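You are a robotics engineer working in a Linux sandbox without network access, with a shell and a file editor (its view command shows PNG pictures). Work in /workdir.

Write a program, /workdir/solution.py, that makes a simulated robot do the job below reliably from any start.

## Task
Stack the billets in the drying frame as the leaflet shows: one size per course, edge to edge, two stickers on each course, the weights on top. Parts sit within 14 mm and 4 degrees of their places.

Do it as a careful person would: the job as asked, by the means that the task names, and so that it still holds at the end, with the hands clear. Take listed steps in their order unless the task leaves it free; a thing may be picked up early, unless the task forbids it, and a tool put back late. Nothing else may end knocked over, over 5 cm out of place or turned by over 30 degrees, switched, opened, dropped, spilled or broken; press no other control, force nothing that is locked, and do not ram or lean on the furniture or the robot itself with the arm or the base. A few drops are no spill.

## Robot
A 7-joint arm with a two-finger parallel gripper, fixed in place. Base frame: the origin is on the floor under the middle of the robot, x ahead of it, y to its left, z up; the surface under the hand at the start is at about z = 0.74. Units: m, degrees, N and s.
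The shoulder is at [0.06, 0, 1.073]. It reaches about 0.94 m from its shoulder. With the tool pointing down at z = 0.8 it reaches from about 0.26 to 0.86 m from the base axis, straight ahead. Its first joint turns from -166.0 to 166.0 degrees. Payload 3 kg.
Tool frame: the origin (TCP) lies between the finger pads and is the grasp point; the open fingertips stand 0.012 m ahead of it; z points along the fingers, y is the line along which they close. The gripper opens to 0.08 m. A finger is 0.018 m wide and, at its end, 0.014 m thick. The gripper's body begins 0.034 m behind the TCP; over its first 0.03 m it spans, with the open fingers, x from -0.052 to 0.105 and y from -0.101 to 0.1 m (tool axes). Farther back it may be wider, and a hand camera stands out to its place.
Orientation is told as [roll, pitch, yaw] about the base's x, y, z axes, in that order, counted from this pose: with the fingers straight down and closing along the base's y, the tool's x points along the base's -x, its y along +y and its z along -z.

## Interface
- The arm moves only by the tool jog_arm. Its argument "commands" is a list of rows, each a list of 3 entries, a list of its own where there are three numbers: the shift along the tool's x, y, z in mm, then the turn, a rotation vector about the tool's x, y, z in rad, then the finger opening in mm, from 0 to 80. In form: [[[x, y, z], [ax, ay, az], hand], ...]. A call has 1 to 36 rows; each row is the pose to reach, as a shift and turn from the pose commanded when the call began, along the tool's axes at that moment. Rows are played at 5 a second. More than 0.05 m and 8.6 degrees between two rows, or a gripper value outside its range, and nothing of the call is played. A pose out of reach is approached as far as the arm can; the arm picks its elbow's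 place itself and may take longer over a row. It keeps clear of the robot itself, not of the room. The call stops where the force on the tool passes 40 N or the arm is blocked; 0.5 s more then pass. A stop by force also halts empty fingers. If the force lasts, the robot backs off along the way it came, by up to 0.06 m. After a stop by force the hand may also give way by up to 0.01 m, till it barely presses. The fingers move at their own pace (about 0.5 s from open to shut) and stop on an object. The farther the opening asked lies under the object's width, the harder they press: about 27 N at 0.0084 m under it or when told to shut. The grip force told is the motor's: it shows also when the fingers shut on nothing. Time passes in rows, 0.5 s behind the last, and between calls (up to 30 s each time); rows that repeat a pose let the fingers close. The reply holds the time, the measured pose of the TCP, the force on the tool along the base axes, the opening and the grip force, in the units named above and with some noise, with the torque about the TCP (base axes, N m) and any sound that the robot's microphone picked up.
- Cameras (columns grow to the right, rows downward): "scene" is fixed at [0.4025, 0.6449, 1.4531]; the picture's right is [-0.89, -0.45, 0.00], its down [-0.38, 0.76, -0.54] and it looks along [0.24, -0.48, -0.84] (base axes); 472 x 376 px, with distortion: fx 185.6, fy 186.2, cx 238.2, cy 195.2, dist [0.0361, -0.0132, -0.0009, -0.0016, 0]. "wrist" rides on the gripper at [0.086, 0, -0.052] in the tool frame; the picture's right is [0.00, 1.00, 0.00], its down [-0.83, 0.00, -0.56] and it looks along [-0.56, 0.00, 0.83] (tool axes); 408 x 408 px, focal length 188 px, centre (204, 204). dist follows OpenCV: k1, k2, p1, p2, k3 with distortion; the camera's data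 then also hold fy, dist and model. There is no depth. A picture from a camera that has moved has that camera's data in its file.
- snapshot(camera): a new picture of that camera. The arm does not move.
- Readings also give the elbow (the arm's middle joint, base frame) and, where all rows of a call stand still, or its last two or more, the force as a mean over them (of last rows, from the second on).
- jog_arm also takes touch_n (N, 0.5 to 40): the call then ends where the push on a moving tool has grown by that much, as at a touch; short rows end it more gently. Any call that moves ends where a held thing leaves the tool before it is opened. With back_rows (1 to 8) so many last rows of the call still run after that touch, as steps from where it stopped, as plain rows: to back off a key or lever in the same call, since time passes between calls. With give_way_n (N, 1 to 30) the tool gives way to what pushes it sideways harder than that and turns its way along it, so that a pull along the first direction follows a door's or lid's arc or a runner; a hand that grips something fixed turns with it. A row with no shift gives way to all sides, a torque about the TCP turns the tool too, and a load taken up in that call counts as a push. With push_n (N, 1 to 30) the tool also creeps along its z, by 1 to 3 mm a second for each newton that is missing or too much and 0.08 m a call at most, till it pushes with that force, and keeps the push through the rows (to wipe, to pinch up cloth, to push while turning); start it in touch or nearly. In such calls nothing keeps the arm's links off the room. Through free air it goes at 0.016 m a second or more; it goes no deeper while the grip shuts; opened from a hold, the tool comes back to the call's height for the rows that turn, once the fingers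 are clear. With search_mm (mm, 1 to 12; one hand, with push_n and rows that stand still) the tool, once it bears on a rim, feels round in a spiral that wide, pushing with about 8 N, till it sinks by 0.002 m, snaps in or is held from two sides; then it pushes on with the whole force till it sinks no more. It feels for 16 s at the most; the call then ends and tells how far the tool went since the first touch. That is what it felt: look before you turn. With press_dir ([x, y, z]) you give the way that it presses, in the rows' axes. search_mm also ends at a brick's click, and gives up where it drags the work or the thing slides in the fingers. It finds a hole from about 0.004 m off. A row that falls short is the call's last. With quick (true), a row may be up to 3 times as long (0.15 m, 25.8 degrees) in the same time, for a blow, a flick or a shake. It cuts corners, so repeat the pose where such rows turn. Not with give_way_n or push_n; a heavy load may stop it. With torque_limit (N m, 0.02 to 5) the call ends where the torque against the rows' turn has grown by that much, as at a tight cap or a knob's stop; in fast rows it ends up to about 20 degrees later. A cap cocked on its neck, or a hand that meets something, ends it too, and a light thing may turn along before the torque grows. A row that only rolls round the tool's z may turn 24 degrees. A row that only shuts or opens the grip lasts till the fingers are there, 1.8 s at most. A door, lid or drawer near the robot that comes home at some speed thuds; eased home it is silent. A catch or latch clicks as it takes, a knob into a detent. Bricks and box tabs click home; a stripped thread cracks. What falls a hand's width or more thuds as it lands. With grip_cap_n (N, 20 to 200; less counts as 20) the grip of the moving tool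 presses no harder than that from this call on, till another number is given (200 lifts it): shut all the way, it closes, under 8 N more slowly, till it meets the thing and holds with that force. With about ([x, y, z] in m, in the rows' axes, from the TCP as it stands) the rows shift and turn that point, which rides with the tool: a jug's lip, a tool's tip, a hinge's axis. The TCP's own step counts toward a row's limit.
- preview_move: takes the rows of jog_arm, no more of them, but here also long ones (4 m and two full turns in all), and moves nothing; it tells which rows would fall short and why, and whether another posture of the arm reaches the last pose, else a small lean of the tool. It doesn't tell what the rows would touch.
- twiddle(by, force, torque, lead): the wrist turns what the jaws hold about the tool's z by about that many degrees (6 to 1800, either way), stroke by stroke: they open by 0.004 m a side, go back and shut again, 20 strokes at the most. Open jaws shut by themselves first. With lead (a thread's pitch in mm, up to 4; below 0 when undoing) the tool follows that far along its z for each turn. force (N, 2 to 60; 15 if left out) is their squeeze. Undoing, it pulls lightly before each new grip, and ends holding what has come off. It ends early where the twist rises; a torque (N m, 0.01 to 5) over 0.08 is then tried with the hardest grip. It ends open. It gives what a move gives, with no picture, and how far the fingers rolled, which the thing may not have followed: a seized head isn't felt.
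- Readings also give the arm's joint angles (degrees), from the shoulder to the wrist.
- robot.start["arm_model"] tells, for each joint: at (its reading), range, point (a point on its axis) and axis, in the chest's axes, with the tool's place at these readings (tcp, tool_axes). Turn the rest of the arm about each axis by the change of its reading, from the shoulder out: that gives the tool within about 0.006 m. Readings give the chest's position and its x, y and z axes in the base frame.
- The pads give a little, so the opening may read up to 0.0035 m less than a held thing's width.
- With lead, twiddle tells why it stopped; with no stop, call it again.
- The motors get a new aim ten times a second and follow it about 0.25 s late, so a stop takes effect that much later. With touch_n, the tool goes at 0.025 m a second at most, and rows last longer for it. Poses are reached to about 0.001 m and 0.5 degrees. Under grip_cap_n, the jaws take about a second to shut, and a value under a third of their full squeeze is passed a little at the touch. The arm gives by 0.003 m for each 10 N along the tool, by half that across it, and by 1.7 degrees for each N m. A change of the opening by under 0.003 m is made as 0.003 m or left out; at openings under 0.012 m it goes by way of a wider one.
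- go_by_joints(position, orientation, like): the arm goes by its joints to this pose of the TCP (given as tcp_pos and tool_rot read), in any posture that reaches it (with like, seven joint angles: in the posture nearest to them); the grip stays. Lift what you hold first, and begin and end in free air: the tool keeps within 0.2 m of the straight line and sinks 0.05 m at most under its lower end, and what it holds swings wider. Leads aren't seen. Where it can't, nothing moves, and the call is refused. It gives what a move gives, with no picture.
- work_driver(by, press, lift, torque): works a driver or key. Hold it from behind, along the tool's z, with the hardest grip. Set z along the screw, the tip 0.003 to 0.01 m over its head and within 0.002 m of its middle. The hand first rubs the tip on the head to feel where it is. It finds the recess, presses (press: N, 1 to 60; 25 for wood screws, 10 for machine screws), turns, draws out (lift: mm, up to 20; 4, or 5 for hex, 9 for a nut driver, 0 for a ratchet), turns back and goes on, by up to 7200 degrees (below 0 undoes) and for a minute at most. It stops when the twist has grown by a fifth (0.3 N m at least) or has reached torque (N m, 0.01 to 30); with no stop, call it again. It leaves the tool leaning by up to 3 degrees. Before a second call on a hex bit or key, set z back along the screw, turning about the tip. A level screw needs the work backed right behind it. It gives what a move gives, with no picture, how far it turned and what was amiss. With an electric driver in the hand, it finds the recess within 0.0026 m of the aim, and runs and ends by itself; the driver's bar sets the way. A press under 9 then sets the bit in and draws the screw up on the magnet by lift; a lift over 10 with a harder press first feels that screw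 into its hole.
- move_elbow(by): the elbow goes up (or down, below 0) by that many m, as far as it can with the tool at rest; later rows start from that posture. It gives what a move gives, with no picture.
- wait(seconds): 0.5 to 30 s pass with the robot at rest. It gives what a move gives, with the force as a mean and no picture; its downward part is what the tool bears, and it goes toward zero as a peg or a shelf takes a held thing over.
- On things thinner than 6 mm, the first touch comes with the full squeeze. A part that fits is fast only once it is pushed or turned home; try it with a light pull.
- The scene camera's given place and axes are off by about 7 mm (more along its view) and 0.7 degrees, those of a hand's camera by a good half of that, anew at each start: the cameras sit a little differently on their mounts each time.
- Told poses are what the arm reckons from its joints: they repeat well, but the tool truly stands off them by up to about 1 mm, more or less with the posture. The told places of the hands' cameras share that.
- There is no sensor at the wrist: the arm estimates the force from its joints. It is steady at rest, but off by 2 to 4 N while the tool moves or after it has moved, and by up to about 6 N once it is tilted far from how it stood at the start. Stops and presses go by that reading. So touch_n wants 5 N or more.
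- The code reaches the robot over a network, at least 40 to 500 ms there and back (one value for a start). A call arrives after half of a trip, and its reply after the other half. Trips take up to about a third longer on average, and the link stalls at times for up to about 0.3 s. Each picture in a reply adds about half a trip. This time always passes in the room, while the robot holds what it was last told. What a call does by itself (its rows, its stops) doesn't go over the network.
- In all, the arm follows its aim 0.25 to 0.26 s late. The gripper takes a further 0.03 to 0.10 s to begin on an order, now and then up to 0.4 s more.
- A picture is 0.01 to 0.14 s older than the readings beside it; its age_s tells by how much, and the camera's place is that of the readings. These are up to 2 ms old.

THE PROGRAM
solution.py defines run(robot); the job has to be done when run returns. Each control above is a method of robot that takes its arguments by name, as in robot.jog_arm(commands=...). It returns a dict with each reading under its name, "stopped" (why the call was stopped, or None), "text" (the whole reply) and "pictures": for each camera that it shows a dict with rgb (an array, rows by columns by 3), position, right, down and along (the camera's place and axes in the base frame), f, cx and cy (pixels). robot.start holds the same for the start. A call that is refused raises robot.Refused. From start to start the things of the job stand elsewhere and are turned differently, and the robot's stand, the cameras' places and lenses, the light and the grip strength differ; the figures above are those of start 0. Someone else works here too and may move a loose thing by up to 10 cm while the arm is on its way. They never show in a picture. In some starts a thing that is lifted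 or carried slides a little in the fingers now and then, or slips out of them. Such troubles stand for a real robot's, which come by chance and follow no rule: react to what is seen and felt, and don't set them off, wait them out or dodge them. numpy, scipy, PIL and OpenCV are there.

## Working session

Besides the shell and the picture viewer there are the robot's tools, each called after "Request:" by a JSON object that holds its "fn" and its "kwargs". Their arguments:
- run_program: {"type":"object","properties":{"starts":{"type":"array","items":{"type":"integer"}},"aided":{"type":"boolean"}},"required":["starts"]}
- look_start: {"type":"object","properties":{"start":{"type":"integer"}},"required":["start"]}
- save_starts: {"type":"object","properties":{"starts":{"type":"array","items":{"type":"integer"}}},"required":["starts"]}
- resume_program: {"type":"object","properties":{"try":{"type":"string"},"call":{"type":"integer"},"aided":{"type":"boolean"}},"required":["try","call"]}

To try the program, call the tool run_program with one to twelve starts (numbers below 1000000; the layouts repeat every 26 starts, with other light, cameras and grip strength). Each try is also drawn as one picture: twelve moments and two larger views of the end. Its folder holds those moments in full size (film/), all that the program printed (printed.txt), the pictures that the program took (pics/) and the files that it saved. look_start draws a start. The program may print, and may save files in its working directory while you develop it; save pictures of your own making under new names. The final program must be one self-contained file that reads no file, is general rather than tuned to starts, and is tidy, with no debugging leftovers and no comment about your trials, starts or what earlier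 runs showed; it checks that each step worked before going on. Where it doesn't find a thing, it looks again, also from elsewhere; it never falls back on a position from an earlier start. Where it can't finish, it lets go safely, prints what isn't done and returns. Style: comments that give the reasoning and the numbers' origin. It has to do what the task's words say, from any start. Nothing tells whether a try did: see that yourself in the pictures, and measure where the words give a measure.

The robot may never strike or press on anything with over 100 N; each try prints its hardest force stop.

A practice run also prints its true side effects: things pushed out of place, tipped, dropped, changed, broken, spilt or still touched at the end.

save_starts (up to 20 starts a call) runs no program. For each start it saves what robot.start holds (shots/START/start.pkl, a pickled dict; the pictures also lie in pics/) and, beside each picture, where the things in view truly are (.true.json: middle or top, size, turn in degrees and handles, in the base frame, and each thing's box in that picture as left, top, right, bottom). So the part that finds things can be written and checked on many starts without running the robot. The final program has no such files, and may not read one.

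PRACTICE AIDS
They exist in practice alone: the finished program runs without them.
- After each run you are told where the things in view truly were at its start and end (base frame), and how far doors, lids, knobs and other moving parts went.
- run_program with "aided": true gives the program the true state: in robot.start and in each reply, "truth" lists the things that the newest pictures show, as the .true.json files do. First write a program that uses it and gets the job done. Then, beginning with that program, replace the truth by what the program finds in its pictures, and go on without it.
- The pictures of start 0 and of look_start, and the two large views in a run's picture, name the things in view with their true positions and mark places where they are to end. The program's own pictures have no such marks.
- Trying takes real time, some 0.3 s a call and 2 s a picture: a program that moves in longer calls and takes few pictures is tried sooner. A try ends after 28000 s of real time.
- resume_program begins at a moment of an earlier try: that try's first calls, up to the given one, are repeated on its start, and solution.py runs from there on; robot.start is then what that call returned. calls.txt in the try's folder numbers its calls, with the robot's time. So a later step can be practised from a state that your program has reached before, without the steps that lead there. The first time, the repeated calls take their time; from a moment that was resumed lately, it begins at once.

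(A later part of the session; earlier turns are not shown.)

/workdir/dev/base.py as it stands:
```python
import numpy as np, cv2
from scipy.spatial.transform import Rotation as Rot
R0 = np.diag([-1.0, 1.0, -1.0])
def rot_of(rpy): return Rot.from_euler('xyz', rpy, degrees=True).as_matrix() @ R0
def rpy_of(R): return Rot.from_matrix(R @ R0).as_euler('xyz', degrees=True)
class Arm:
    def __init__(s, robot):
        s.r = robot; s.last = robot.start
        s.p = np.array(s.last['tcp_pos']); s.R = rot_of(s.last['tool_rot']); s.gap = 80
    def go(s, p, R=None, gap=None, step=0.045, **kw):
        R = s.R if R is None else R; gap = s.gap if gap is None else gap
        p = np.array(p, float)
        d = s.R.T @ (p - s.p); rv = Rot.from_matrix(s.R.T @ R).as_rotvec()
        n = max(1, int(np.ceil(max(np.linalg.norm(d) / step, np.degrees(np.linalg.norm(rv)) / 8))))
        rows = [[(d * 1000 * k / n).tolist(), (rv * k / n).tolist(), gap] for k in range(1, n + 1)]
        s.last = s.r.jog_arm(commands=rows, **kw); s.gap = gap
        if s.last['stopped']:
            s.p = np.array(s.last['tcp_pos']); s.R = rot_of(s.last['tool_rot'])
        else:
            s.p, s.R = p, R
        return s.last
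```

Request:
{"fn": "run_program", "kwargs": {"starts": [0,5], "aided": true}}

```text
start 0: the program ran to its end; ended at 59 s after 43 calls; force stops 0; side effects: none; picture: runs/006_start0/film.png
truly, at the start (base frame, m): drying frame middle [0.529, 0.06, 0.83], turned -91.0 degrees; short square billet middle [0.404, 0.327, 0.755], turned -94.0 degrees; short square billet middle [0.424, 0.486, 0.755], turned -88.0 degrees; short square billet middle [0.457, -0.205, 0.755], turned -87.0 degrees; short square billet middle [0.439, -0.355, 0.755], turned -90.0 degrees; short square billet middle [0.412, -0.542, 0.755], turned -81.0 degrees; short sticker middle [0.656, 0.343, 0.748], turned 139.0 degrees; short sticker middle [0.63, -0.21, 0.748], turned 1.0 degrees; short narrow billet middle [0.402, 0.405, 0.752], turned -90.0 degrees; short narrow billet middle [0.462, 0.652, 0.752], turned -86.0 degrees; short narrow billet middle [0.436, -0.139, 0.752], turned -88.0 degrees; short narrow billet middle [0.527, -0.416, 0.752], turned -91.0 degrees; short sticker middle [0.691, 0.486, 0.748], turned 93.0 degrees; short sticker middle [0.8, -0.298, 0.748], turned -177.0 degrees; short wide billet middle [0.31, 0.105, 0.749], turned 7.0 degrees; short wide billet middle [0.479, 0.57, 0.749], turned -89.0 degrees
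truly, at the end (base frame, m): drying frame middle [0.529, 0.06, 0.83], turned -91.0 degrees; short square billet middle [0.404, 0.327, 0.755], turned -94.0 degrees; short square billet middle [0.424, 0.486, 0.755], turned -88.0 degrees; short square billet middle [0.457, -0.205, 0.755], turned -87.0 degrees; short sticker middle [0.656, 0.343, 0.748], turned 139.0 degrees; short sticker middle [0.63, -0.21, 0.748], turned 1.0 degrees; short narrow billet middle [0.402, 0.405, 0.752], turned -90.0 degrees; short narrow billet middle [0.462, 0.652, 0.752], turned -86.0 degrees; short narrow billet middle [0.436, -0.139, 0.752], turned -88.0 degrees; short sticker middle [0.691, 0.486, 0.748], turned 93.0 degrees; short sticker middle [0.8, -0.298, 0.748], turned -177.0 degrees; short wide billet middle [0.31, 0.105, 0.749], turned 7.0 degrees; short wide billet middle [0.479, 0.57, 0.749], turned -89.0 degrees; short wide billet middle [0.44, -0.29, 0.749], turned -90.0 degrees; short sticker middle [0.796, 0.337, 0.748], turned 2.0 degrees; short sticker middle [0.684, -0.219, 0.748], turned 6.0 degrees
['drying frame', 'short narrow billet', 'short square billet', 'short sticker', 'short wide billet']

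start 5: the program ran to its end; ended at 55 s after 43 calls; force stops 0; side effects: none; picture: runs/006_start5/film.png
truly, at the start (base frame, m): drying frame middle [0.422, -0.238, 0.83], turned -133.0 degrees; short square billet middle [0.578, -0.037, 0.755], turned -135.0 degrees; short square billet middle [0.656, 0.093, 0.755], turned -136.0 degrees; short square billet middle [0.216, -0.404, 0.755], turned -126.0 degrees; short square billet middle [0.107, -0.528, 0.755], turned -138.0 degrees; short square billet middle [-0.02, -0.708, 0.755], turned -138.0 degrees; short sticker middle [0.728, -0.172, 0.748], turned -48.0 degrees; short sticker middle [0.314, -0.58, 0.748], turned -40.0 degrees; short narrow billet middle [0.615, 0.016, 0.752], turned -138.0 degrees; short narrow billet middle [0.776, 0.219, 0.752], turned 42.0 degrees; short narrow billet middle [0.268, -0.338, 0.752], turned -138.0 degrees; short narrow billet middle [0.034, -0.609, 0.752], turned -120.0 degrees; short sticker middle [0.924, -0.15, 0.748], turned 64.0 degrees; short sticker middle [0.383, -0.591, 0.748], turned -49.0 degrees; short wide billet middle [0.527, -0.097, 0.749], turned -135.0 degrees; short wide billet middle [0.744, 0.121, 0.749], turned -141.0 degrees
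truly, at the end (base frame, m): drying frame middle [0.422, -0.238, 0.83], turned -133.0 degrees; short square billet middle [0.578, -0.037, 0.755], turned -135.0 degrees; short square billet middle [0.656, 0.093, 0.755], turned -136.0 degrees; short square billet middle [0.216, -0.404, 0.755], turned -126.0 degrees; short square billet middle [0.107, -0.528, 0.755], turned -138.0 degrees; short square billet middle [-0.02, -0.708, 0.755], turned -138.0 degrees; short sticker middle [0.728, -0.172, 0.748], turned -48.0 degrees; short sticker middle [0.314, -0.58, 0.748], turned -40.0 degrees; short narrow billet middle [0.615, 0.016, 0.752], turned -138.0 degrees; short narrow billet middle [0.776, 0.219, 0.752], turned 42.0 degrees; short narrow billet middle [0.268, -0.338, 0.752], turned -138.0 degrees; short narrow billet middle [0.034, -0.609, 0.752], turned -120.0 degrees; short sticker middle [0.924, -0.15, 0.748], turned 64.0 degrees; short sticker middle [0.383, -0.591, 0.748], turned -49.0 degrees; short wide billet middle [0.527, -0.097, 0.749], turned -135.0 degrees; short wide billet middle [0.744, 0.121, 0.749], turned -141.0 degrees
['drying frame', 'short narrow billet', 'short square billet', 'short sticker', 'short wide billet']
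```

```bash
cd /workdir; ls runs runs/*start5
```

```text
runs:
003_start0
004_start4
005_start4
006_start0
006_start5

runs/006_start5:
calls.txt
film
film.png
pics
printed.txt
solution.py
survey.pkl
```

```bash
cd /workdir; python3 -c "
import pickle,collections
from PIL import Image
o=pickle.load(open('runs/006_start5/survey.pkl','rb'))
print([len(x['truth']) for x in o]); print(type(o[0]['truth']), o[8]['truth'][:2])
W=Image.new('RGB',(408*5,408*4))
for k,x in enumerate(o): W.paste(Image.fromarray(x['pic']['rgb']).rotate(180),(408*(k%5),408*(k//5)))
W.resize((1632,1306)).save('v/a.png')
for x in o[:6]: print(x['rd']['tcp_pos'],x['rd']['tool_rot'],x['rd']['joint angles'],x['pic']['age_s'])
"
```

```text
[16, 16, 16, 16, 16, 16, 16, 16, 16, 16, 16, 16, 16, 16, 16, 16, 16, 16, 16, 16]
<class 'list'> [{'name': 'drying frame', 'centre': [0.422, -0.238, 0.83], 'size': [0.25, 0.23, 0.18], 'yaw': -133.0, 'tilt': 0, 'foot_top_z': [0.74, 0.92]}, {'name': 'short square billet', 'centre': [0.578, -0.037, 0.755], 'size': [0.035, 0.28, 0.03], 'yaw': -135.0, 'tilt': 0, 'foot_top_z': [0.74, 0.77]}]
[0.4228, -0.2378, 1.0004] [-0.1, -0.1, -33.5] [-13.3, -15.0, -19.8, 145.5, -6.9, 48.8, 5.5] 0.025
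[0.4224, -0.2382, 1.0004] [0.2, 0.0, -123.6] [-24.6, -14.4, -8.7, 145.7, -2.8, 48.4, 92.5] 0.031
[0.4219, -0.2384, 1.0004] [-0.1, 0.1, 56.9] [-2.6, -16.4, -30.7, 145.4, -11.0, 49.2, -81.9] 0.053
[0.422, -0.2385, 0.9999] [-0.1, 0.1, 136.9] [11.3, -19.6, -44.5, 145.1, -17.6, 50.4, -157.0] 0.057
[0.4137, -0.2324, 1.0018] [0.2, 19.9, -33.3] [-12.7, -5.0, -20.4, 132.2, -1.4, 72.5, 1.3] 0.056
[0.3004, -0.3487, 1.0017] [0.1, 20.0, -55.4] [-23.8, -5.4, -31.2, 132.1, -2.4, 72.6, 2.2] 0.043
```

View /workdir/v/a.png

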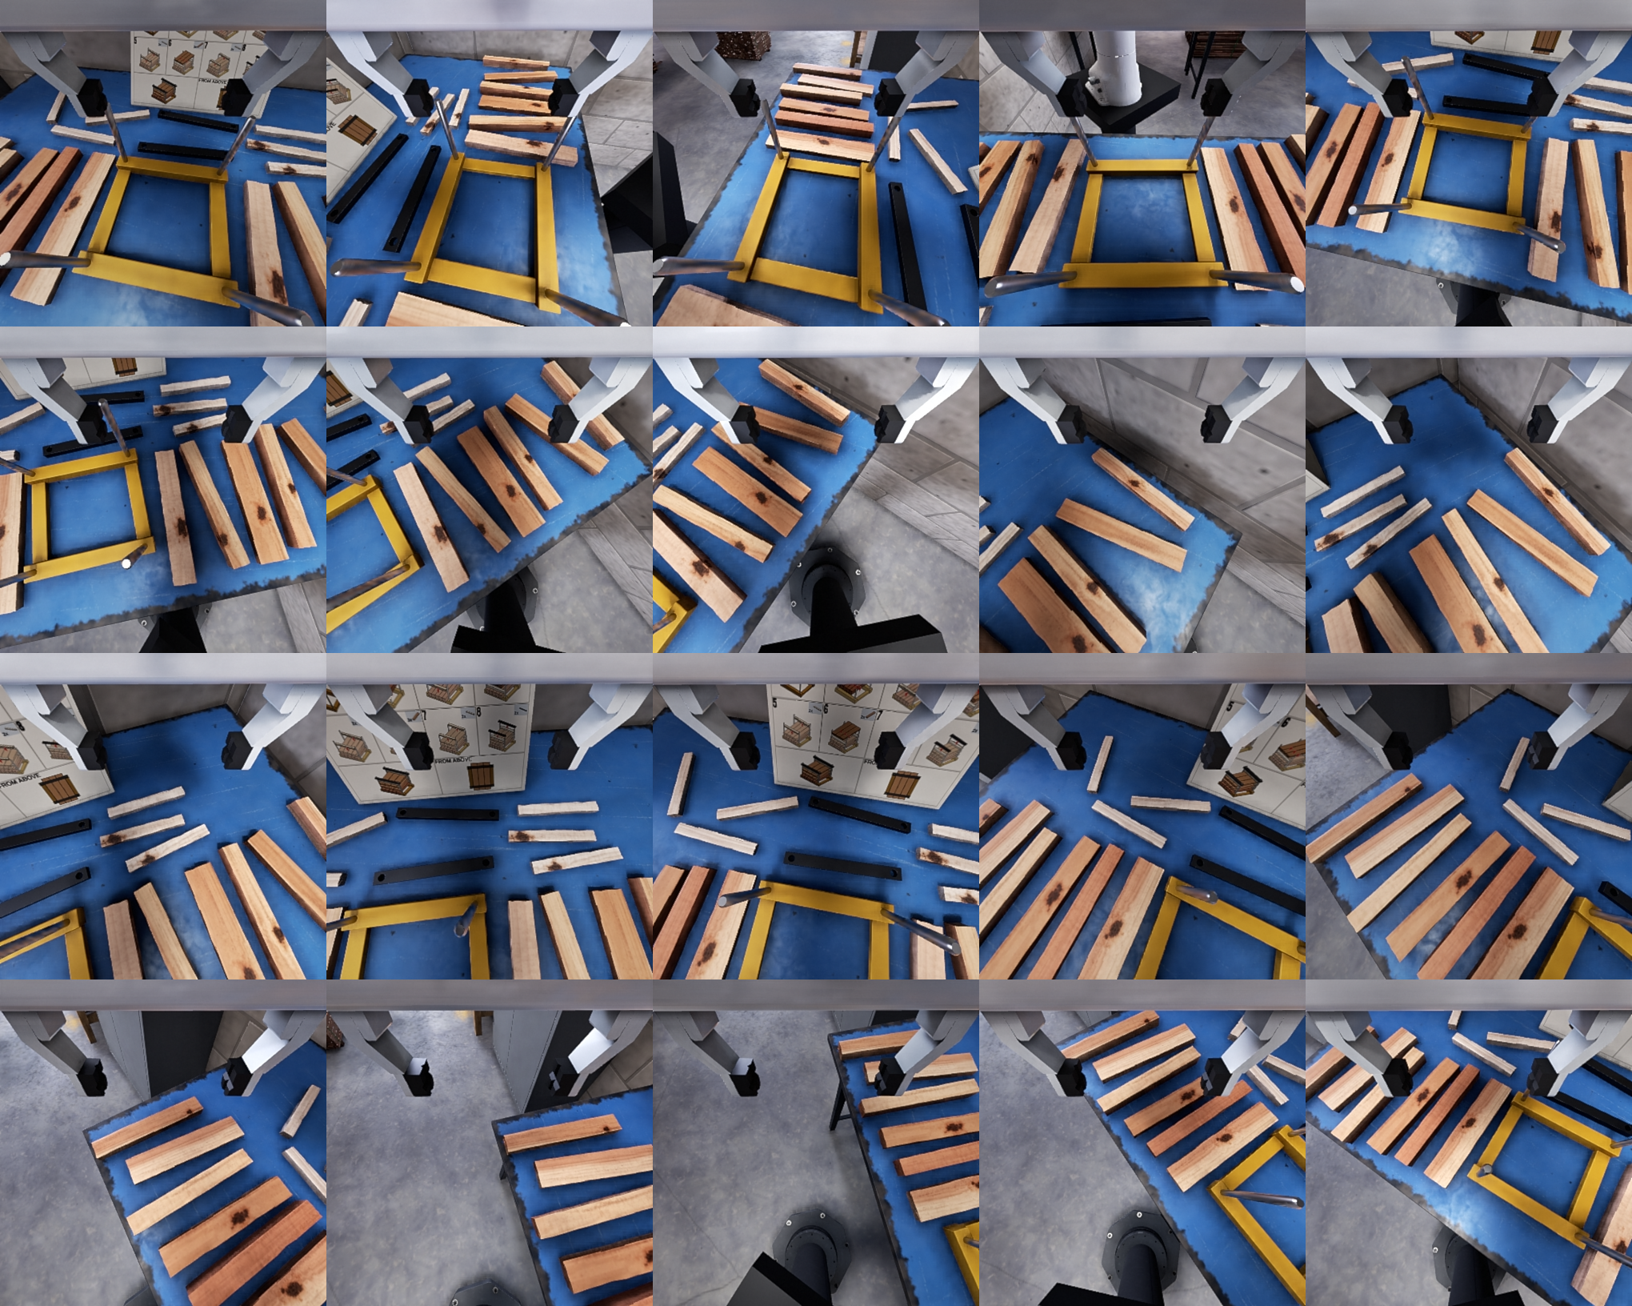

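Request:
{"fn": "run_program", "kwargs": {"starts": [2,4,6,7,12,13,16,17,19,23], "aided": true}}

```text
start 2: the program ran to its end; ended at 54 s after 43 calls; force stops 0; side effects: none; picture: runs/007_start2/film.png
truly, at the start (base frame, m): drying frame middle [0.447, 0.249, 0.83], turned -53.0 degrees; short square billet middle [0.235, 0.43, 0.755], turned -47.0 degrees; short square billet middle [0.152, 0.561, 0.755], turned -45.0 degrees; short square billet middle [0.625, 0.047, 0.755], turned -46.0 degrees; short square billet middle [0.735, -0.035, 0.755], turned -45.0 degrees; short square billet middle [0.896, -0.138, 0.755], turned -42.0 degrees; short sticker middle [0.377, 0.549, 0.748], turned 47.0 degrees; short sticker middle [0.763, 0.19, 0.748], turned 54.0 degrees; short narrow billet middle [0.185, 0.485, 0.752], turned -48.0 degrees; short narrow billet middle [0.048, 0.738, 0.752], turned -50.0 degrees; short narrow billet middle [0.571, 0.104, 0.752], turned -48.0 degrees; short narrow billet middle [0.759, -0.124, 0.752], turned -43.0 degrees; short sticker middle [0.506, 0.639, 0.748], turned 49.0 degrees; short sticker middle [0.839, 0.208, 0.748], turned 38.0 degrees; short wide billet middle [0.294, 0.383, 0.749], turned -46.0 degrees; short wide billet middle [0.107, 0.64, 0.749], turned -46.0 degrees
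truly, at the end (base frame, m): drying frame middle [0.447, 0.249, 0.83], turned -53.0 degrees; short square billet middle [0.235, 0.43, 0.755], turned -47.0 degrees; short square billet middle [0.152, 0.561, 0.755], turned -45.0 degrees; short square billet middle [0.625, 0.047, 0.755], turned -46.0 degrees; short square billet middle [0.735, -0.035, 0.755], turned -45.0 degrees; short square billet middle [0.896, -0.138, 0.755], turned -42.0 degrees; short sticker middle [0.377, 0.549, 0.748], turned 47.0 degrees; short sticker middle [0.763, 0.19, 0.748], turned 54.0 degrees; short narrow billet middle [0.185, 0.485, 0.752], turned -48.0 degrees; short narrow billet middle [0.048, 0.738, 0.752], turned -50.0 degrees; short narrow billet middle [0.571, 0.104, 0.752], turned -48.0 degrees; short narrow billet middle [0.759, -0.124, 0.752], turned -43.0 degrees; short sticker middle [0.506, 0.639, 0.748], turned 49.0 degrees; short sticker middle [0.839, 0.208, 0.748], turned 38.0 degrees; short wide billet middle [0.294, 0.383, 0.749], turned -46.0 degrees; short wide billet middle [0.107, 0.64, 0.749], turned -46.0 degrees
['drying frame', 'short narrow billet', 'short square billet', 'short sticker', 'short wide billet']

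start 4: the program ran to its end; ended at 58 s after 43 calls; force stops 0; side effects: none; picture: runs/007_start4/film.png
truly, at the start (base frame, m): drying frame middle [0.316, 0.39, 0.83], turned 45.0 degrees; short square billet middle [0.085, 0.575, 0.755], turned -44.0 degrees; short square billet middle [-0.009, 0.673, 0.755], turned -46.0 degrees; short square billet middle [0.489, 0.208, 0.755], turned -45.0 degrees; short square billet middle [0.612, 0.076, 0.755], turned -48.0 degrees; short square billet middle [0.712, -0.03, 0.755], turned 136.0 degrees; short sticker middle [0.27, 0.661, 0.748], turned 46.0 degrees; short sticker middle [0.595, 0.366, 0.748], turned 46.0 degrees; short narrow billet middle [0.035, 0.618, 0.752], turned -42.0 degrees; short narrow billet middle [-0.091, 0.8, 0.752], turned 137.0 degrees; short narrow billet middle [0.43, 0.236, 0.752], turned -43.0 degrees; short narrow billet middle [0.72, 0.089, 0.752], turned -47.0 degrees; short sticker middle [0.186, 0.834, 0.748], turned -135.0 degrees; short sticker middle [0.689, 0.36, 0.748], turned 45.0 degrees; short wide billet middle [0.144, 0.509, 0.749], turned -37.0 degrees; short wide billet middle [-0.055, 0.727, 0.749], turned -44.0 degrees
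truly, at the end (base frame, m): drying frame middle [0.316, 0.39, 0.83], turned 45.0 degrees; short square billet middle [0.085, 0.575, 0.755], turned -44.0 degrees; short square billet middle [-0.009, 0.673, 0.755], turned -46.0 degrees; short square billet middle [0.489, 0.208, 0.755], turned -45.0 degrees; short square billet middle [0.612, 0.076, 0.755], turned -48.0 degrees; short square billet middle [0.712, -0.03, 0.755], turned 136.0 degrees; short sticker middle [0.27, 0.661, 0.748], turned 46.0 degrees; short sticker middle [0.595, 0.366, 0.748], turned 46.0 degrees; short narrow billet middle [0.035, 0.618, 0.752], turned -42.0 degrees; short narrow billet middle [-0.091, 0.8, 0.752], turned 137.0 degrees; short narrow billet middle [0.43, 0.236, 0.752], turned -43.0 degrees; short narrow billet middle [0.72, 0.089, 0.752], turned -47.0 degrees; short sticker middle [0.186, 0.834, 0.748], turned -135.0 degrees; short sticker middle [0.689, 0.36, 0.748], turned 45.0 degrees; short wide billet middle [0.144, 0.509, 0.749], turned -37.0 degrees; short wide billet middle [-0.055, 0.727, 0.749], turned -44.0 degrees
['drying frame', 'short narrow billet', 'short square billet', 'short sticker', 'short wide billet']

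start 6: the program ran to its end; ended at 54 s after 43 calls; force stops 0; side effects: none; picture: runs/007_start6/film.png
truly, at the start (base frame, m): drying frame middle [0.505, 0.286, 0.83], turned -48.0 degrees; short square billet middle [0.284, 0.455, 0.755], turned -46.0 degrees; short square billet middle [0.13, 0.525, 0.755], turned -43.0 degrees; short square billet middle [0.641, 0.069, 0.755], turned -45.0 degrees; short square billet middle [0.75, -0.033, 0.755], turned -49.0 degrees; short square billet middle [0.917, -0.117, 0.755], turned -50.0 degrees; short sticker middle [0.446, 0.599, 0.748], turned 25.0 degrees; short sticker middle [0.626, 0.125, 0.748], turned -46.0 degrees; short narrow billet middle [0.18, 0.464, 0.752], turned -48.0 degrees; short narrow billet middle [0.036, 0.665, 0.752], turned -54.0 degrees; short narrow billet middle [0.405, 0.141, 0.752], turned 44.0 degrees; short narrow billet middle [0.753, -0.143, 0.752], turned 129.0 degrees; short sticker middle [0.283, 0.78, 0.748], turned -121.0 degrees; short sticker middle [0.819, 0.149, 0.748], turned 42.0 degrees; short wide billet middle [0.307, 0.363, 0.749], turned -44.0 degrees; short wide billet middle [0.076, 0.574, 0.749], turned -47.0 degrees
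truly, at the end (base frame, m): drying frame middle [0.505, 0.286, 0.83], turned -48.0 degrees; short square billet middle [0.284, 0.455, 0.755], turned -46.0 degrees; short square billet middle [0.13, 0.525, 0.755], turned -43.0 degrees; short square billet middle [0.641, 0.069, 0.755], turned -45.0 degrees; short square billet middle [0.75, -0.033, 0.755], turned -49.0 degrees; short square billet middle [0.917, -0.117, 0.755], turned -50.0 degrees; short sticker middle [0.446, 0.599, 0.748], turned 25.0 degrees; short sticker middle [0.626, 0.125, 0.748], turned -46.0 degrees; short narrow billet middle [0.18, 0.464, 0.752], turned -48.0 degrees; short narrow billet middle [0.036, 0.665, 0.752], turned -54.0 degrees; short narrow billet middle [0.405, 0.141, 0.752], turned 44.0 degrees; short narrow billet middle [0.753, -0.143, 0.752], turned 129.0 degrees; short sticker middle [0.283, 0.78, 0.748], turned -121.0 degrees; short sticker middle [0.819, 0.149, 0.748], turned 42.0 degrees; short wide billet middle [0.307, 0.363, 0.749], turned -44.0 degrees; short wide billet middle [0.076, 0.574, 0.749], turned -47.0 degrees
['drying frame', 'short narrow billet', 'short square billet', 'short sticker', 'short wide billet']

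start 7: the program ran to its end; ended at 61 s after 43 calls; force stops 0; side effects: none; picture: runs/007_start7/film.png
truly, at the start (base frame, m): drying frame middle [0.466, 0.045, 0.83], turned 173.0 degrees; short square billet middle [0.492, 0.336, 0.755], turned -92.0 degrees; short square billet middle [0.474, 0.487, 0.755], turned -89.0 degrees; short square billet middle [0.556, -0.206, 0.755], turned -87.0 degrees; short square billet middle [0.541, -0.352, 0.755], turned -91.0 degrees; short square billet middle [0.556, -0.542, 0.755], turned -74.0 degrees; short sticker middle [0.68, 0.324, 0.748], turned 3.0 degrees; short sticker middle [0.842, -0.282, 0.748], turned -176.0 degrees; short narrow billet middle [0.505, 0.409, 0.752], turned -94.0 degrees; short narrow billet middle [0.505, 0.663, 0.752], turned -83.0 degrees; short narrow billet middle [0.484, -0.127, 0.752], turned -90.0 degrees; short narrow billet middle [0.467, -0.442, 0.752], turned 93.0 degrees; short sticker middle [0.826, 0.393, 0.748], turned -141.0 degrees; short sticker middle [0.728, -0.223, 0.748], turned 2.0 degrees; short wide billet middle [0.469, 0.237, 0.749], turned -93.0 degrees; short wide billet middle [0.479, 0.578, 0.749], turned -90.0 degrees
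truly, at the end (base frame, m): drying frame middle [0.466, 0.045, 0.83], turned 173.0 degrees; short square billet middle [0.492, 0.336, 0.755], turned -92.0 degrees; short square billet middle [0.474, 0.487, 0.755], turned -89.0 degrees; short square billet middle [0.556, -0.206, 0.755], turned -87.0 degrees; short square billet middle [0.541, -0.352, 0.755], turned -91.0 degrees; short square billet middle [0.556, -0.542, 0.755], turned -74.0 degrees; short sticker middle [0.68, 0.324, 0.748], turned 3.0 degrees; short sticker middle [0.842, -0.282, 0.748], turned -176.0 degrees; short narrow billet middle [0.505, 0.409, 0.752], turned -94.0 degrees; short narrow billet middle [0.505, 0.663, 0.752], turned -83.0 degrees; short narrow billet middle [0.484, -0.127, 0.752], turned -90.0 degrees; short narrow billet middle [0.467, -0.442, 0.752], turned 93.0 degrees; short sticker middle [0.826, 0.393, 0.748], turned -141.0 degrees; short sticker middle [0.728, -0.223, 0.748], turned 2.0 degrees; short wide billet middle [0.469, 0.237, 0.749], turned -93.0 degrees; short wide billet middle [0.479, 0.578, 0.749], turned -90.0 degrees
['drying frame', 'short narrow billet', 'short square billet', 'short sticker', 'short wide billet']

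start 12: the program ran to its end; ended at 55 s after 43 calls; force stops 0; side effects: none; picture: runs/007_start12/film.png
truly, at the start (base frame, m): drying frame middle [0.398, -0.327, 0.83], turned -34.0 degrees; short square billet middle [0.551, -0.074, 0.755], turned -136.0 degrees; short square billet middle [0.645, 0.049, 0.755], turned -135.0 degrees; short square billet middle [0.181, -0.454, 0.755], turned -138.0 degrees; short square billet middle [0.076, -0.559, 0.755], turned -135.0 degrees; short square billet middle [-0.086, -0.666, 0.755], turned -126.0 degrees; short sticker middle [0.704, -0.192, 0.748], turned -37.0 degrees; short sticker middle [0.309, -0.6, 0.748], turned -44.0 degrees; short narrow billet middle [0.573, -0.003, 0.752], turned -136.0 degrees; short narrow billet middle [0.774, 0.173, 0.752], turned -144.0 degrees; short narrow billet middle [0.213, -0.393, 0.752], turned -137.0 degrees; short narrow billet middle [0.148, -0.755, 0.752], turned 44.0 degrees; short sticker middle [0.732, -0.249, 0.748], turned -48.0 degrees; short sticker middle [0.332, -0.653, 0.748], turned -40.0 degrees; short wide billet middle [0.492, -0.145, 0.749], turned -138.0 degrees; short wide billet middle [0.675, 0.111, 0.749], turned -135.0 degrees
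truly, at the end (base frame, m): drying frame middle [0.398, -0.327, 0.83], turned -34.0 degrees; short square billet middle [0.551, -0.074, 0.755], turned -136.0 degrees; short square billet middle [0.645, 0.049, 0.755], turned -135.0 degrees; short square billet middle [0.181, -0.454, 0.755], turned -138.0 degrees; short square billet middle [0.076, -0.559, 0.755], turned -135.0 degrees; short square billet middle [-0.086, -0.666, 0.755], turned -126.0 degrees; short sticker middle [0.704, -0.192, 0.748], turned -37.0 degrees; short sticker middle [0.309, -0.6, 0.748], turned -44.0 degrees; short narrow billet middle [0.573, -0.003, 0.752], turned -136.0 degrees; short narrow billet middle [0.774, 0.173, 0.752], turned -144.0 degrees; short narrow billet middle [0.213, -0.393, 0.752], turned -137.0 degrees; short narrow billet middle [0.148, -0.755, 0.752], turned 44.0 degrees; short sticker middle [0.732, -0.249, 0.748], turned -48.0 degrees; short sticker middle [0.332, -0.653, 0.748], turned -40.0 degrees; short wide billet middle [0.492, -0.145, 0.749], turned -138.0 degrees; short wide billet middle [0.675, 0.111, 0.749], turned -135.0 degrees
['drying frame', 'short narrow billet', 'short square billet', 'short sticker', 'short wide billet']

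start 13: the program ran to its end; ended at 49 s after 43 calls; force stops 0; side effects: none; picture: runs/007_start13/film.png
truly, at the start (base frame, m): drying frame middle [0.363, 0.309, 0.83], turned -129.0 degrees; short square billet middle [0.181, 0.493, 0.755], turned -46.0 degrees; short square billet middle [0.078, 0.609, 0.755], turned -52.0 degrees; short square billet middle [0.52, 0.11, 0.755], turned 137.0 degrees; short square billet middle [0.644, -0.001, 0.755], turned -51.0 degrees; short square billet middle [0.91, -0.025, 0.755], turned 140.0 degrees; short sticker middle [0.324, 0.64, 0.748], turned 53.0 degrees; short sticker middle [0.79, 0.292, 0.748], turned -142.0 degrees; short narrow billet middle [0.116, 0.532, 0.752], turned 138.0 degrees; short narrow billet middle [-0.039, 0.762, 0.752], turned -58.0 degrees; short narrow billet middle [0.503, 0.182, 0.752], turned -45.0 degrees; short narrow billet middle [0.739, -0.031, 0.752], turned -45.0 degrees; short sticker middle [0.209, 0.822, 0.748], turned 49.0 degrees; short sticker middle [0.575, 0.397, 0.748], turned -141.0 degrees; short wide billet middle [0.245, 0.443, 0.749], turned -48.0 degrees; short wide billet middle [0.024, 0.676, 0.749], turned -41.0 degrees
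truly, at the end (base frame, m): drying frame middle [0.363, 0.309, 0.83], turned -129.0 degrees; short square billet middle [0.181, 0.493, 0.755], turned -46.0 degrees; short square billet middle [0.078, 0.609, 0.755], turned -52.0 degrees; short square billet middle [0.52, 0.11, 0.755], turned 137.0 degrees; short square billet middle [0.644, -0.001, 0.755], turned -51.0 degrees; short square billet middle [0.91, -0.025, 0.755], turned 140.0 degrees; short sticker middle [0.324, 0.64, 0.748], turned 53.0 degrees; short sticker middle [0.79, 0.292, 0.748], turned -142.0 degrees; short narrow billet middle [0.116, 0.532, 0.752], turned 138.0 degrees; short narrow billet middle [-0.039, 0.762, 0.752], turned -58.0 degrees; short narrow billet middle [0.503, 0.182, 0.752], turned -45.0 degrees; short narrow billet middle [0.739, -0.031, 0.752], turned -45.0 degrees; short sticker middle [0.209, 0.822, 0.748], turned 49.0 degrees; short sticker middle [0.575, 0.397, 0.748], turned -141.0 degrees; short wide billet middle [0.245, 0.443, 0.749], turned -48.0 degrees; short wide billet middle [0.024, 0.676, 0.749], turned -41.0 degrees
['drying frame', 'short narrow billet', 'short square billet', 'short sticker', 'short wide billet']

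start 16: the program ran to its end; ended at 64 s after 43 calls; force stops 0; side effects: none; picture: runs/007_start16/film.png
truly, at the start (base frame, m): drying frame middle [0.458, 0.093, 0.83], turned -180.0 degrees; short square billet middle [0.447, 0.335, 0.755], turned 91.0 degrees; short square billet middle [0.5, 0.485, 0.755], turned -91.0 degrees; short square billet middle [0.514, -0.211, 0.755], turned -89.0 degrees; short square billet middle [0.409, -0.352, 0.755], turned -85.0 degrees; short square billet middle [0.516, -0.551, 0.755], turned -111.0 degrees; short sticker middle [0.635, 0.335, 0.748], turned -169.0 degrees; short sticker middle [0.743, -0.17, 0.748], turned -172.0 degrees; short narrow billet middle [0.42, 0.404, 0.752], turned -87.0 degrees; short narrow billet middle [0.445, 0.638, 0.752], turned -95.0 degrees; short narrow billet middle [0.454, -0.087, 0.752], turned -100.0 degrees; short narrow billet middle [0.431, -0.435, 0.752], turned -91.0 degrees; short sticker middle [0.714, 0.504, 0.748], turned -177.0 degrees; short sticker middle [0.688, -0.21, 0.748], turned 1.0 degrees; short wide billet middle [0.428, 0.264, 0.749], turned -93.0 degrees; short wide billet middle [0.426, 0.554, 0.749], turned -90.0 degrees
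truly, at the end (base frame, m): drying frame middle [0.458, 0.093, 0.83], turned -180.0 degrees; short square billet middle [0.447, 0.335, 0.755], turned 91.0 degrees; short square billet middle [0.5, 0.485, 0.755], turned -91.0 degrees; short square billet middle [0.514, -0.211, 0.755], turned -89.0 degrees; short square billet middle [0.409, -0.352, 0.755], turned -85.0 degrees; short square billet middle [0.516, -0.551, 0.755], turned -111.0 degrees; short sticker middle [0.635, 0.335, 0.748], turned -169.0 degrees; short narrow billet middle [0.42, 0.404, 0.752], turned -87.0 degrees; short narrow billet middle [0.445, 0.638, 0.752], turned -95.0 degrees; short narrow billet middle [0.454, -0.087, 0.752], turned -100.0 degrees; short narrow billet middle [0.431, -0.435, 0.752], turned -91.0 degrees; short sticker middle [0.714, 0.504, 0.748], turned -177.0 degrees; short sticker middle [0.688, -0.21, 0.748], turned 1.0 degrees; short wide billet middle [0.428, 0.264, 0.749], turned -93.0 degrees; short wide billet middle [0.426, 0.554, 0.749], turned -90.0 degrees; short wide billet middle [0.433, -0.277, 0.749], turned -90.0 degrees
['drying frame', 'short narrow billet', 'short square billet', 'short sticker', 'short wide billet']

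start 17: the program ran to its end; ended at 50 s after 43 calls; force stops 0; side effects: none; picture: runs/007_start17/film.png
truly, at the start (base frame, m): drying frame middle [0.499, 0.094, 0.83], turned -88.0 degrees; short square billet middle [0.483, 0.373, 0.755], turned -88.0 degrees; short square billet middle [0.422, 0.519, 0.755], turned -89.0 degrees; short square billet middle [0.422, -0.16, 0.755], turned -91.0 degrees; short square billet middle [0.413, -0.291, 0.755], turned -89.0 degrees; short square billet middle [0.45, -0.473, 0.755], turned -76.0 degrees; short sticker middle [0.692, 0.587, 0.748], turned -114.0 degrees; short sticker middle [0.612, -0.18, 0.748], turned -2.0 degrees; short narrow billet middle [0.423, 0.442, 0.752], turned -88.0 degrees; short narrow billet middle [0.488, 0.706, 0.752], turned -95.0 degrees; short narrow billet middle [0.436, -0.081, 0.752], turned -87.0 degrees; short narrow billet middle [0.41, -0.375, 0.752], turned -88.0 degrees; short sticker middle [0.682, 0.332, 0.748], turned -10.0 degrees; short sticker middle [0.667, -0.184, 0.748], turned -5.0 degrees; short wide billet middle [0.473, 0.297, 0.749], turned 88.0 degrees; short wide billet middle [0.399, 0.595, 0.749], turned -93.0 degrees
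truly, at the end (base frame, m): drying frame middle [0.499, 0.094, 0.83], turned -88.0 degrees; short square billet middle [0.483, 0.373, 0.755], turned -88.0 degrees; short square billet middle [0.422, 0.519, 0.755], turned -89.0 degrees; short square billet middle [0.422, -0.16, 0.755], turned -91.0 degrees; short square billet middle [0.413, -0.291, 0.755], turned -89.0 degrees; short square billet middle [0.45, -0.473, 0.755], turned -76.0 degrees; short sticker middle [0.692, 0.587, 0.748], turned -114.0 degrees; short sticker middle [0.612, -0.18, 0.748], turned -2.0 degrees; short narrow billet middle [0.423, 0.442, 0.752], turned -88.0 degrees; short narrow billet middle [0.488, 0.706, 0.752], turned -95.0 degrees; short narrow billet middle [0.436, -0.081, 0.752], turned -87.0 degrees; short narrow billet middle [0.41, -0.375, 0.752], turned -88.0 degrees; short sticker middle [0.682, 0.332, 0.748], turned -10.0 degrees; short sticker middle [0.667, -0.184, 0.748], turned -5.0 degrees; short wide billet middle [0.473, 0.297, 0.749], turned 88.0 degrees; short wide billet middle [0.399, 0.595, 0.749], turned -93.0 degrees
['drying frame', 'short narrow billet', 'short square billet', 'short sticker', 'short wide billet']

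start 19: the program ran to its end; ended at 57 s after 43 calls; force stops 0; side effects: none; picture: runs/007_start19/film.png
truly, at the start (base frame, m): drying frame middle [0.382, -0.045, 0.83], turned -101.0 degrees; short square billet middle [0.431, 0.239, 0.755], turned -86.0 degrees; short square billet middle [0.561, 0.385, 0.755], turned 88.0 degrees; short square billet middle [0.454, -0.3, 0.755], turned -89.0 degrees; short square billet middle [0.439, -0.455, 0.755], turned -90.0 degrees; short square billet middle [0.474, -0.647, 0.755], turned -75.0 degrees; short sticker middle [0.638, 0.234, 0.748], turned 4.0 degrees; short sticker middle [0.648, -0.091, 0.748], turned -4.0 degrees; short narrow billet middle [0.426, 0.304, 0.752], turned -90.0 degrees; short narrow billet middle [0.505, 0.568, 0.752], turned -77.0 degrees; short narrow billet middle [0.428, -0.228, 0.752], turned -91.0 degrees; short narrow billet middle [0.484, -0.539, 0.752], turned -82.0 degrees; short sticker middle [0.688, 0.23, 0.748], turned -1.0 degrees; short sticker middle [0.672, -0.374, 0.748], turned 7.0 degrees; short wide billet middle [0.446, 0.148, 0.749], turned -92.0 degrees; short wide billet middle [0.45, 0.464, 0.749], turned -89.0 degrees
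truly, at the end (base frame, m): drying frame middle [0.382, -0.045, 0.83], turned -101.0 degrees; short square billet middle [0.431, 0.239, 0.755], turned -86.0 degrees; short square billet middle [0.561, 0.385, 0.755], turned 88.0 degrees; short square billet middle [0.454, -0.3, 0.755], turned -89.0 degrees; short square billet middle [0.439, -0.455, 0.755], turned -90.0 degrees; short square billet middle [0.474, -0.647, 0.755], turned -75.0 degrees; short sticker middle [0.638, 0.234, 0.748], turned 4.0 degrees; short sticker middle [0.648, -0.091, 0.748], turned -4.0 degrees; short narrow billet middle [0.426, 0.304, 0.752], turned -90.0 degrees; short narrow billet middle [0.505, 0.568, 0.752], turned -77.0 degrees; short narrow billet middle [0.428, -0.228, 0.752], turned -91.0 degrees; short narrow billet middle [0.484, -0.539, 0.752], turned -82.0 degrees; short sticker middle [0.688, 0.23, 0.748], turned -1.0 degrees; short sticker middle [0.672, -0.374, 0.748], turned 7.0 degrees; short wide billet middle [0.446, 0.148, 0.749], turned -92.0 degrees; short wide billet middle [0.45, 0.464, 0.749], turned -89.0 degrees
['drying frame', 'short narrow billet', 'short square billet', 'short sticker', 'short wide billet']

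start 23: the program ran to its end; ended at 55 s after 43 calls; force stops 0; side effects: none; picture: runs/007_start23/film.png
truly, at the start (base frame, m): drying frame middle [0.323, -0.288, 0.83], turned -139.0 degrees; short square billet middle [0.489, -0.089, 0.755], turned -135.0 degrees; short square billet middle [0.607, -0.006, 0.755], turned -135.0 degrees; short square billet middle [0.135, -0.471, 0.755], turned -141.0 degrees; short square billet middle [0.023, -0.597, 0.755], turned -135.0 degrees; short square billet middle [-0.045, -0.784, 0.755], turned -130.0 degrees; short sticker middle [0.648, -0.233, 0.748], turned -47.0 degrees; short sticker middle [0.211, -0.744, 0.748], turned 133.0 degrees; short narrow billet middle [0.566, -0.07, 0.752], turned -140.0 degrees; short narrow billet middle [0.802, 0.031, 0.752], turned 40.0 degrees; short narrow billet middle [0.226, -0.444, 0.752], turned -136.0 degrees; short narrow billet middle [-0.041, -0.632, 0.752], turned -133.0 degrees; short sticker middle [0.666, -0.3, 0.748], turned -50.0 degrees; short sticker middle [0.345, -0.771, 0.748], turned -43.0 degrees; short wide billet middle [0.432, -0.133, 0.749], turned -137.0 degrees; short wide billet middle [0.695, 0.017, 0.749], turned -132.0 degrees
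truly, at the end (base frame, m): drying frame middle [0.323, -0.288, 0.83], turned -139.0 degrees; short square billet middle [0.489, -0.089, 0.755], turned -135.0 degrees; short square billet middle [0.607, -0.006, 0.755], turned -135.0 degrees; short square billet middle [0.135, -0.471, 0.755], turned -141.0 degrees; short square billet middle [0.023, -0.597, 0.755], turned -135.0 degrees; short square billet middle [-0.045, -0.784, 0.755], turned -130.0 degrees; short sticker middle [0.648, -0.233, 0.748], turned -47.0 degrees; short sticker middle [0.211, -0.744, 0.748], turned 133.0 degrees; short narrow billet middle [0.566, -0.07, 0.752], turned -140.0 degrees; short narrow billet middle [0.802, 0.031, 0.752], turned 40.0 degrees; short narrow billet middle [0.226, -0.444, 0.752], turned -136.0 degrees; short narrow billet middle [-0.041, -0.632, 0.752], turned -133.0 degrees; short sticker middle [0.666, -0.3, 0.748], turned -50.0 degrees; short sticker middle [0.345, -0.771, 0.748], turned -43.0 degrees; short wide billet middle [0.432, -0.133, 0.749], turned -137.0 degrees; short wide billet middle [0.695, 0.017, 0.749], turned -132.0 degrees
['drying frame', 'short narrow billet', 'short square billet', 'short sticker', 'short wide billet']
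```

```bash
cd /workdir; cat > dev/vis.py <<'EOF'
import numpy as np, cv2, pickle, glob, json
from scipy.spatial.transform import Rotation
from scipy.optimize import least_squares
TABLE=0.74
def rz(a): return Rotation.from_euler('z',a).as_matrix()
class Box:
    def __init__(s,c,R,size): s.c=np.array(c,float); s.R=R; s.half=np.array(size,float)/2
    def corners(s): return s.c+(SIGNS*s.half)@s.R.T
SIGNS=np.array([[x,y,z] for x in(-1,1) for y in(-1,1) for z in(-1,1)],float)
def load(n):
    return pickle.load(open(sorted(glob.glob(f'/workdir/runs/00[67]_start{n}/survey.pkl'))[-1],'rb'))
STARTS=[0,2,4,5,6,7,12,13,16,17,19,23]
EOF
python3 - <<'EOF'
import sys; sys.path.insert(0,'/workdir/dev')
from vis import *
for i in range(0,26,3):
    d=pickle.load(open(f'/workdir/shots/{i}/start.pkl','rb')); w=d['pictures']['wrist']
    R=np.array(d['arm_model']['tool_axes']).T
    print((R.T@np.c_[w['right'],w['down'],w['along']]).round(4).ravel(), (R.T@(w['position']-d['tcp_pos'])).round(4))
for n in STARTS:
    o=load(n); S=0.003
    X,Y=np.meshgrid(np.arange(-.5,1.4,S),np.arange(1.3,-1.3,-S))
    best=np.full(X.shape,9.); img=np.zeros(X.shape+(3,),'u1')
    for x in o:
        c=x['pic']; P=np.dstack([X,Y,X*0+.74])-c['position']; Q=P@np.c_[c['right'],c['down'],c['along']]
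        z=np.maximum(Q[...,2],1e-3); u=(Q[...,0]/z*c['f']+203.5).astype('f4'); v=(Q[...,1]/z*c['f']+203.5).astype('f4')
        ok=(u>0)&(u<407)&(v>0)&((v<255)|((abs(u-204)<60)&(v<340)))&(Q[...,2]>0)
        d=np.where(ok,np.hypot(P[...,0],P[...,1]),99); m=d<best; best[m]=d[m]
        img[m]=cv2.remap(c['rgb'],u,v,cv2.INTER_LINEAR)[m]
    cv2.imwrite(f'/workdir/v/mos{n}.png',img[...,::-1])
cv2.imwrite('/workdir/v/a.png',np.hstack([cv2.imread(f'/workdir/v/mos{n}.png') for n in (0,19,23)]))
EOF
```

```text
[-3.000e-04 -8.276e-01 -5.614e-01  1.000e+00  1.000e-04 -7.000e-04
  7.000e-04 -5.614e-01  8.276e-01] [ 0.086  -0.0004 -0.0513]
[ 5.000e-04 -8.269e-01 -5.623e-01  1.000e+00  8.000e-04 -4.000e-04
  7.000e-04 -5.623e-01  8.269e-01] [ 0.087  -0.0001 -0.0512]
[-6.000e-04 -8.266e-01 -5.629e-01  1.000e+00 -1.000e-03  4.000e-04
 -9.000e-04 -5.629e-01  8.266e-01] [ 0.0869 -0.0002 -0.0511]
[-3.000e-04 -8.272e-01 -5.619e-01  1.000e+00 -6.000e-04  2.000e-04
 -6.000e-04 -5.619e-01  8.272e-01] [ 0.0862 -0.0003 -0.0515]
[-1.500e-03 -8.269e-01 -5.625e-01  1.000e+00 -4.000e-04 -2.000e-03
  1.500e-03 -5.625e-01  8.269e-01] [ 0.0859 -0.0002 -0.0516]
[ 2.100e-03 -8.272e-01 -5.618e-01  1.000e+00  1.600e-03  1.300e-03
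 -1.000e-04 -5.618e-01  8.272e-01] [ 0.086  -0.0001 -0.0516]
[-1.200e-03 -8.266e-01 -5.628e-01  1.000e+00 -1.500e-03  2.000e-04
 -1.000e-03 -5.628e-01  8.266e-01] [ 0.0866 -0.0004 -0.0514]
[-4.000e-04 -8.271e-01 -5.621e-01  1.000e+00 -1.000e-03  1.000e-03
 -1.300e-03 -5.621e-01  8.271e-01] [ 0.0846 -0.0003 -0.0496]
[ 1.700e-03 -8.275e-01 -5.616e-01  1.000e+00  2.400e-03 -6.000e-04
  1.900e-03 -5.616e-01  8.275e-01] [ 0.0862 -0.0006 -0.0516]
```

View /workdir/v/a.png

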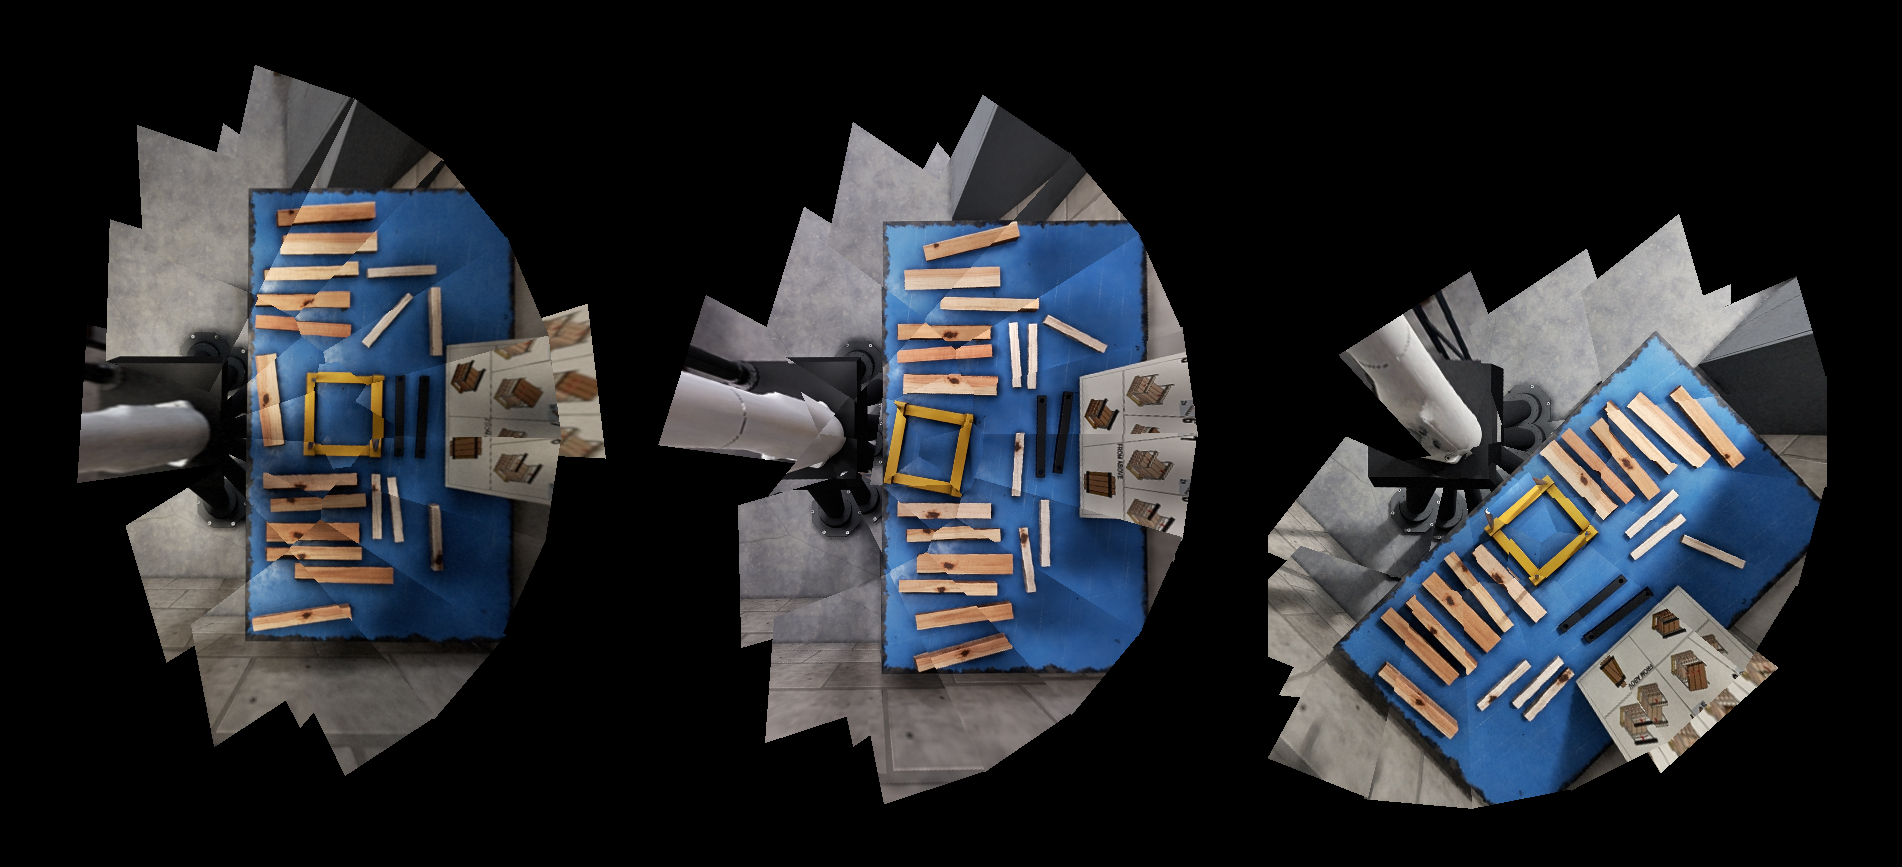

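```bash
cd /workdir; python3 - <<'EOF'
import sys; sys.path.insert(0,'/workdir/dev')
from vis import *
from base import rot_of
for n in (0,5,19):
    A=[];B=[]
    for x in load(n):
        w=x['pic'];R=rot_of(x['rd']['tool_rot'])
        A.append(R.T@(w['position']-x['rd']['tcp_pos']));B.append((R.T@np.c_[w['right'],w['down'],w['along']]).ravel())
    print(np.mean(A,0).round(4),np.std(A,0).round(5),np.mean(B,0).round(4),np.std(B,0).max().round(4))
# the wall: sweep vertical planes y=const and score the agreement of two views
def samp(c,P):
    Q=(P-c['position'])@np.c_[c['right'],c['down'],c['along']]
    z=np.maximum(Q[...,2],1e-3); u=(Q[...,0]/z*c['f']+203.5).astype('f4'); v=(Q[...,1]/z*c['f']+203.5).astype('f4')
    ok=(u>0)&(u<407)&(v>0)&((v<255)|((abs(u-204)<60)&(v<340)))&(Q[...,2]>0)
    g=cv2.cvtColor(c['rgb'],cv2.COLOR_RGB2GRAY).astype('f4'); g=cv2.GaussianBlur(g,(0,0),1)-cv2.GaussianBlur(g,(0,0),5)
    return cv2.remap(g,u,v,cv2.INTER_LINEAR),ok
for n,axis,rng,other,zr in ((19,1,np.arange(-1.0,-.68,.005),np.arange(-.1,.9,.004),(.76,1.1)),(0,1,np.arange(-1.0,-.6,.005),np.arange(-.1,.9,.004),(.76,1.1)),(19,0,np.arange(1.0,1.3,.005),np.r_[np.arange(-.6,-.35,.004),np.arange(.3,.6,.004)],(.76,1.1))):
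    o=load(n);res=[]
    for d in rng:
        U,Z=np.meshgrid(other,np.arange(*zr,.004)); P=np.dstack([U,U*0+d,Z]) if axis else np.dstack([U*0+d,U,Z])
        S=[samp(x['pic'],P) for x in o[6:17]];num=den=0
        for i in range(len(S)):
            for j in range(i):
                m=S[i][1]&S[j][1]; a=np.clip(S[i][0][m],-6,6);b=np.clip(S[j][0][m],-6,6);num+=(a*b).sum();den+=(a*a+b*b).sum()/2
        res.append(num/max(den,1))
    k=np.argmax(res);print(n,axis,rng[k],res[k],np.median(res))
for n in (0,19):
    im=cv2.imread(f'v/mos{n}.png').astype(int);b=(im[...,0]-im[...,2])>25
    ys,xs=np.nonzero(cv2.morphologyEx(b.astype('u1'),cv2.MORPH_OPEN,np.ones((3,3))));print(n,'blue x',-.5+xs.min()*.003,-.5+xs.max()*.003,'y',1.3-ys.min()*.003,1.3-ys.max()*.003)
EOF
```

```text
[ 0.0862 -0.0002 -0.0513] [0.00039 0.00057 0.00032] [-1.000e-04 -8.270e-01 -5.622e-01  1.000e+00 -0.000e+00 -1.000e-04
  0.000e+00 -5.622e-01  8.270e-01] 0.0025
[ 0.0864 -0.0002 -0.0513] [0.00033 0.00044 0.00017] [ 6.000e-04 -8.268e-01 -5.624e-01  1.000e+00  5.000e-04  2.000e-04
  2.000e-04 -5.624e-01  8.268e-01] 0.0016
[ 0.086  -0.     -0.0514] [0.00042 0.00049 0.00026] [ 4.000e-04 -8.269e-01 -5.623e-01  1.000e+00 -1.000e-04  9.000e-04
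 -8.000e-04 -5.623e-01  8.269e-01] 0.0022
19 1 -0.8049999999999998 0.84909177 -0.046826746
0 1 -0.7049999999999997 0.7932435 0.0
19 0 1.1049999999999978 0.99679005 0.0
0 blue x 0.241 1.036 y 0.73 -0.623
19 blue x 0.247 1.0330000000000001 y 0.634 -0.716
```

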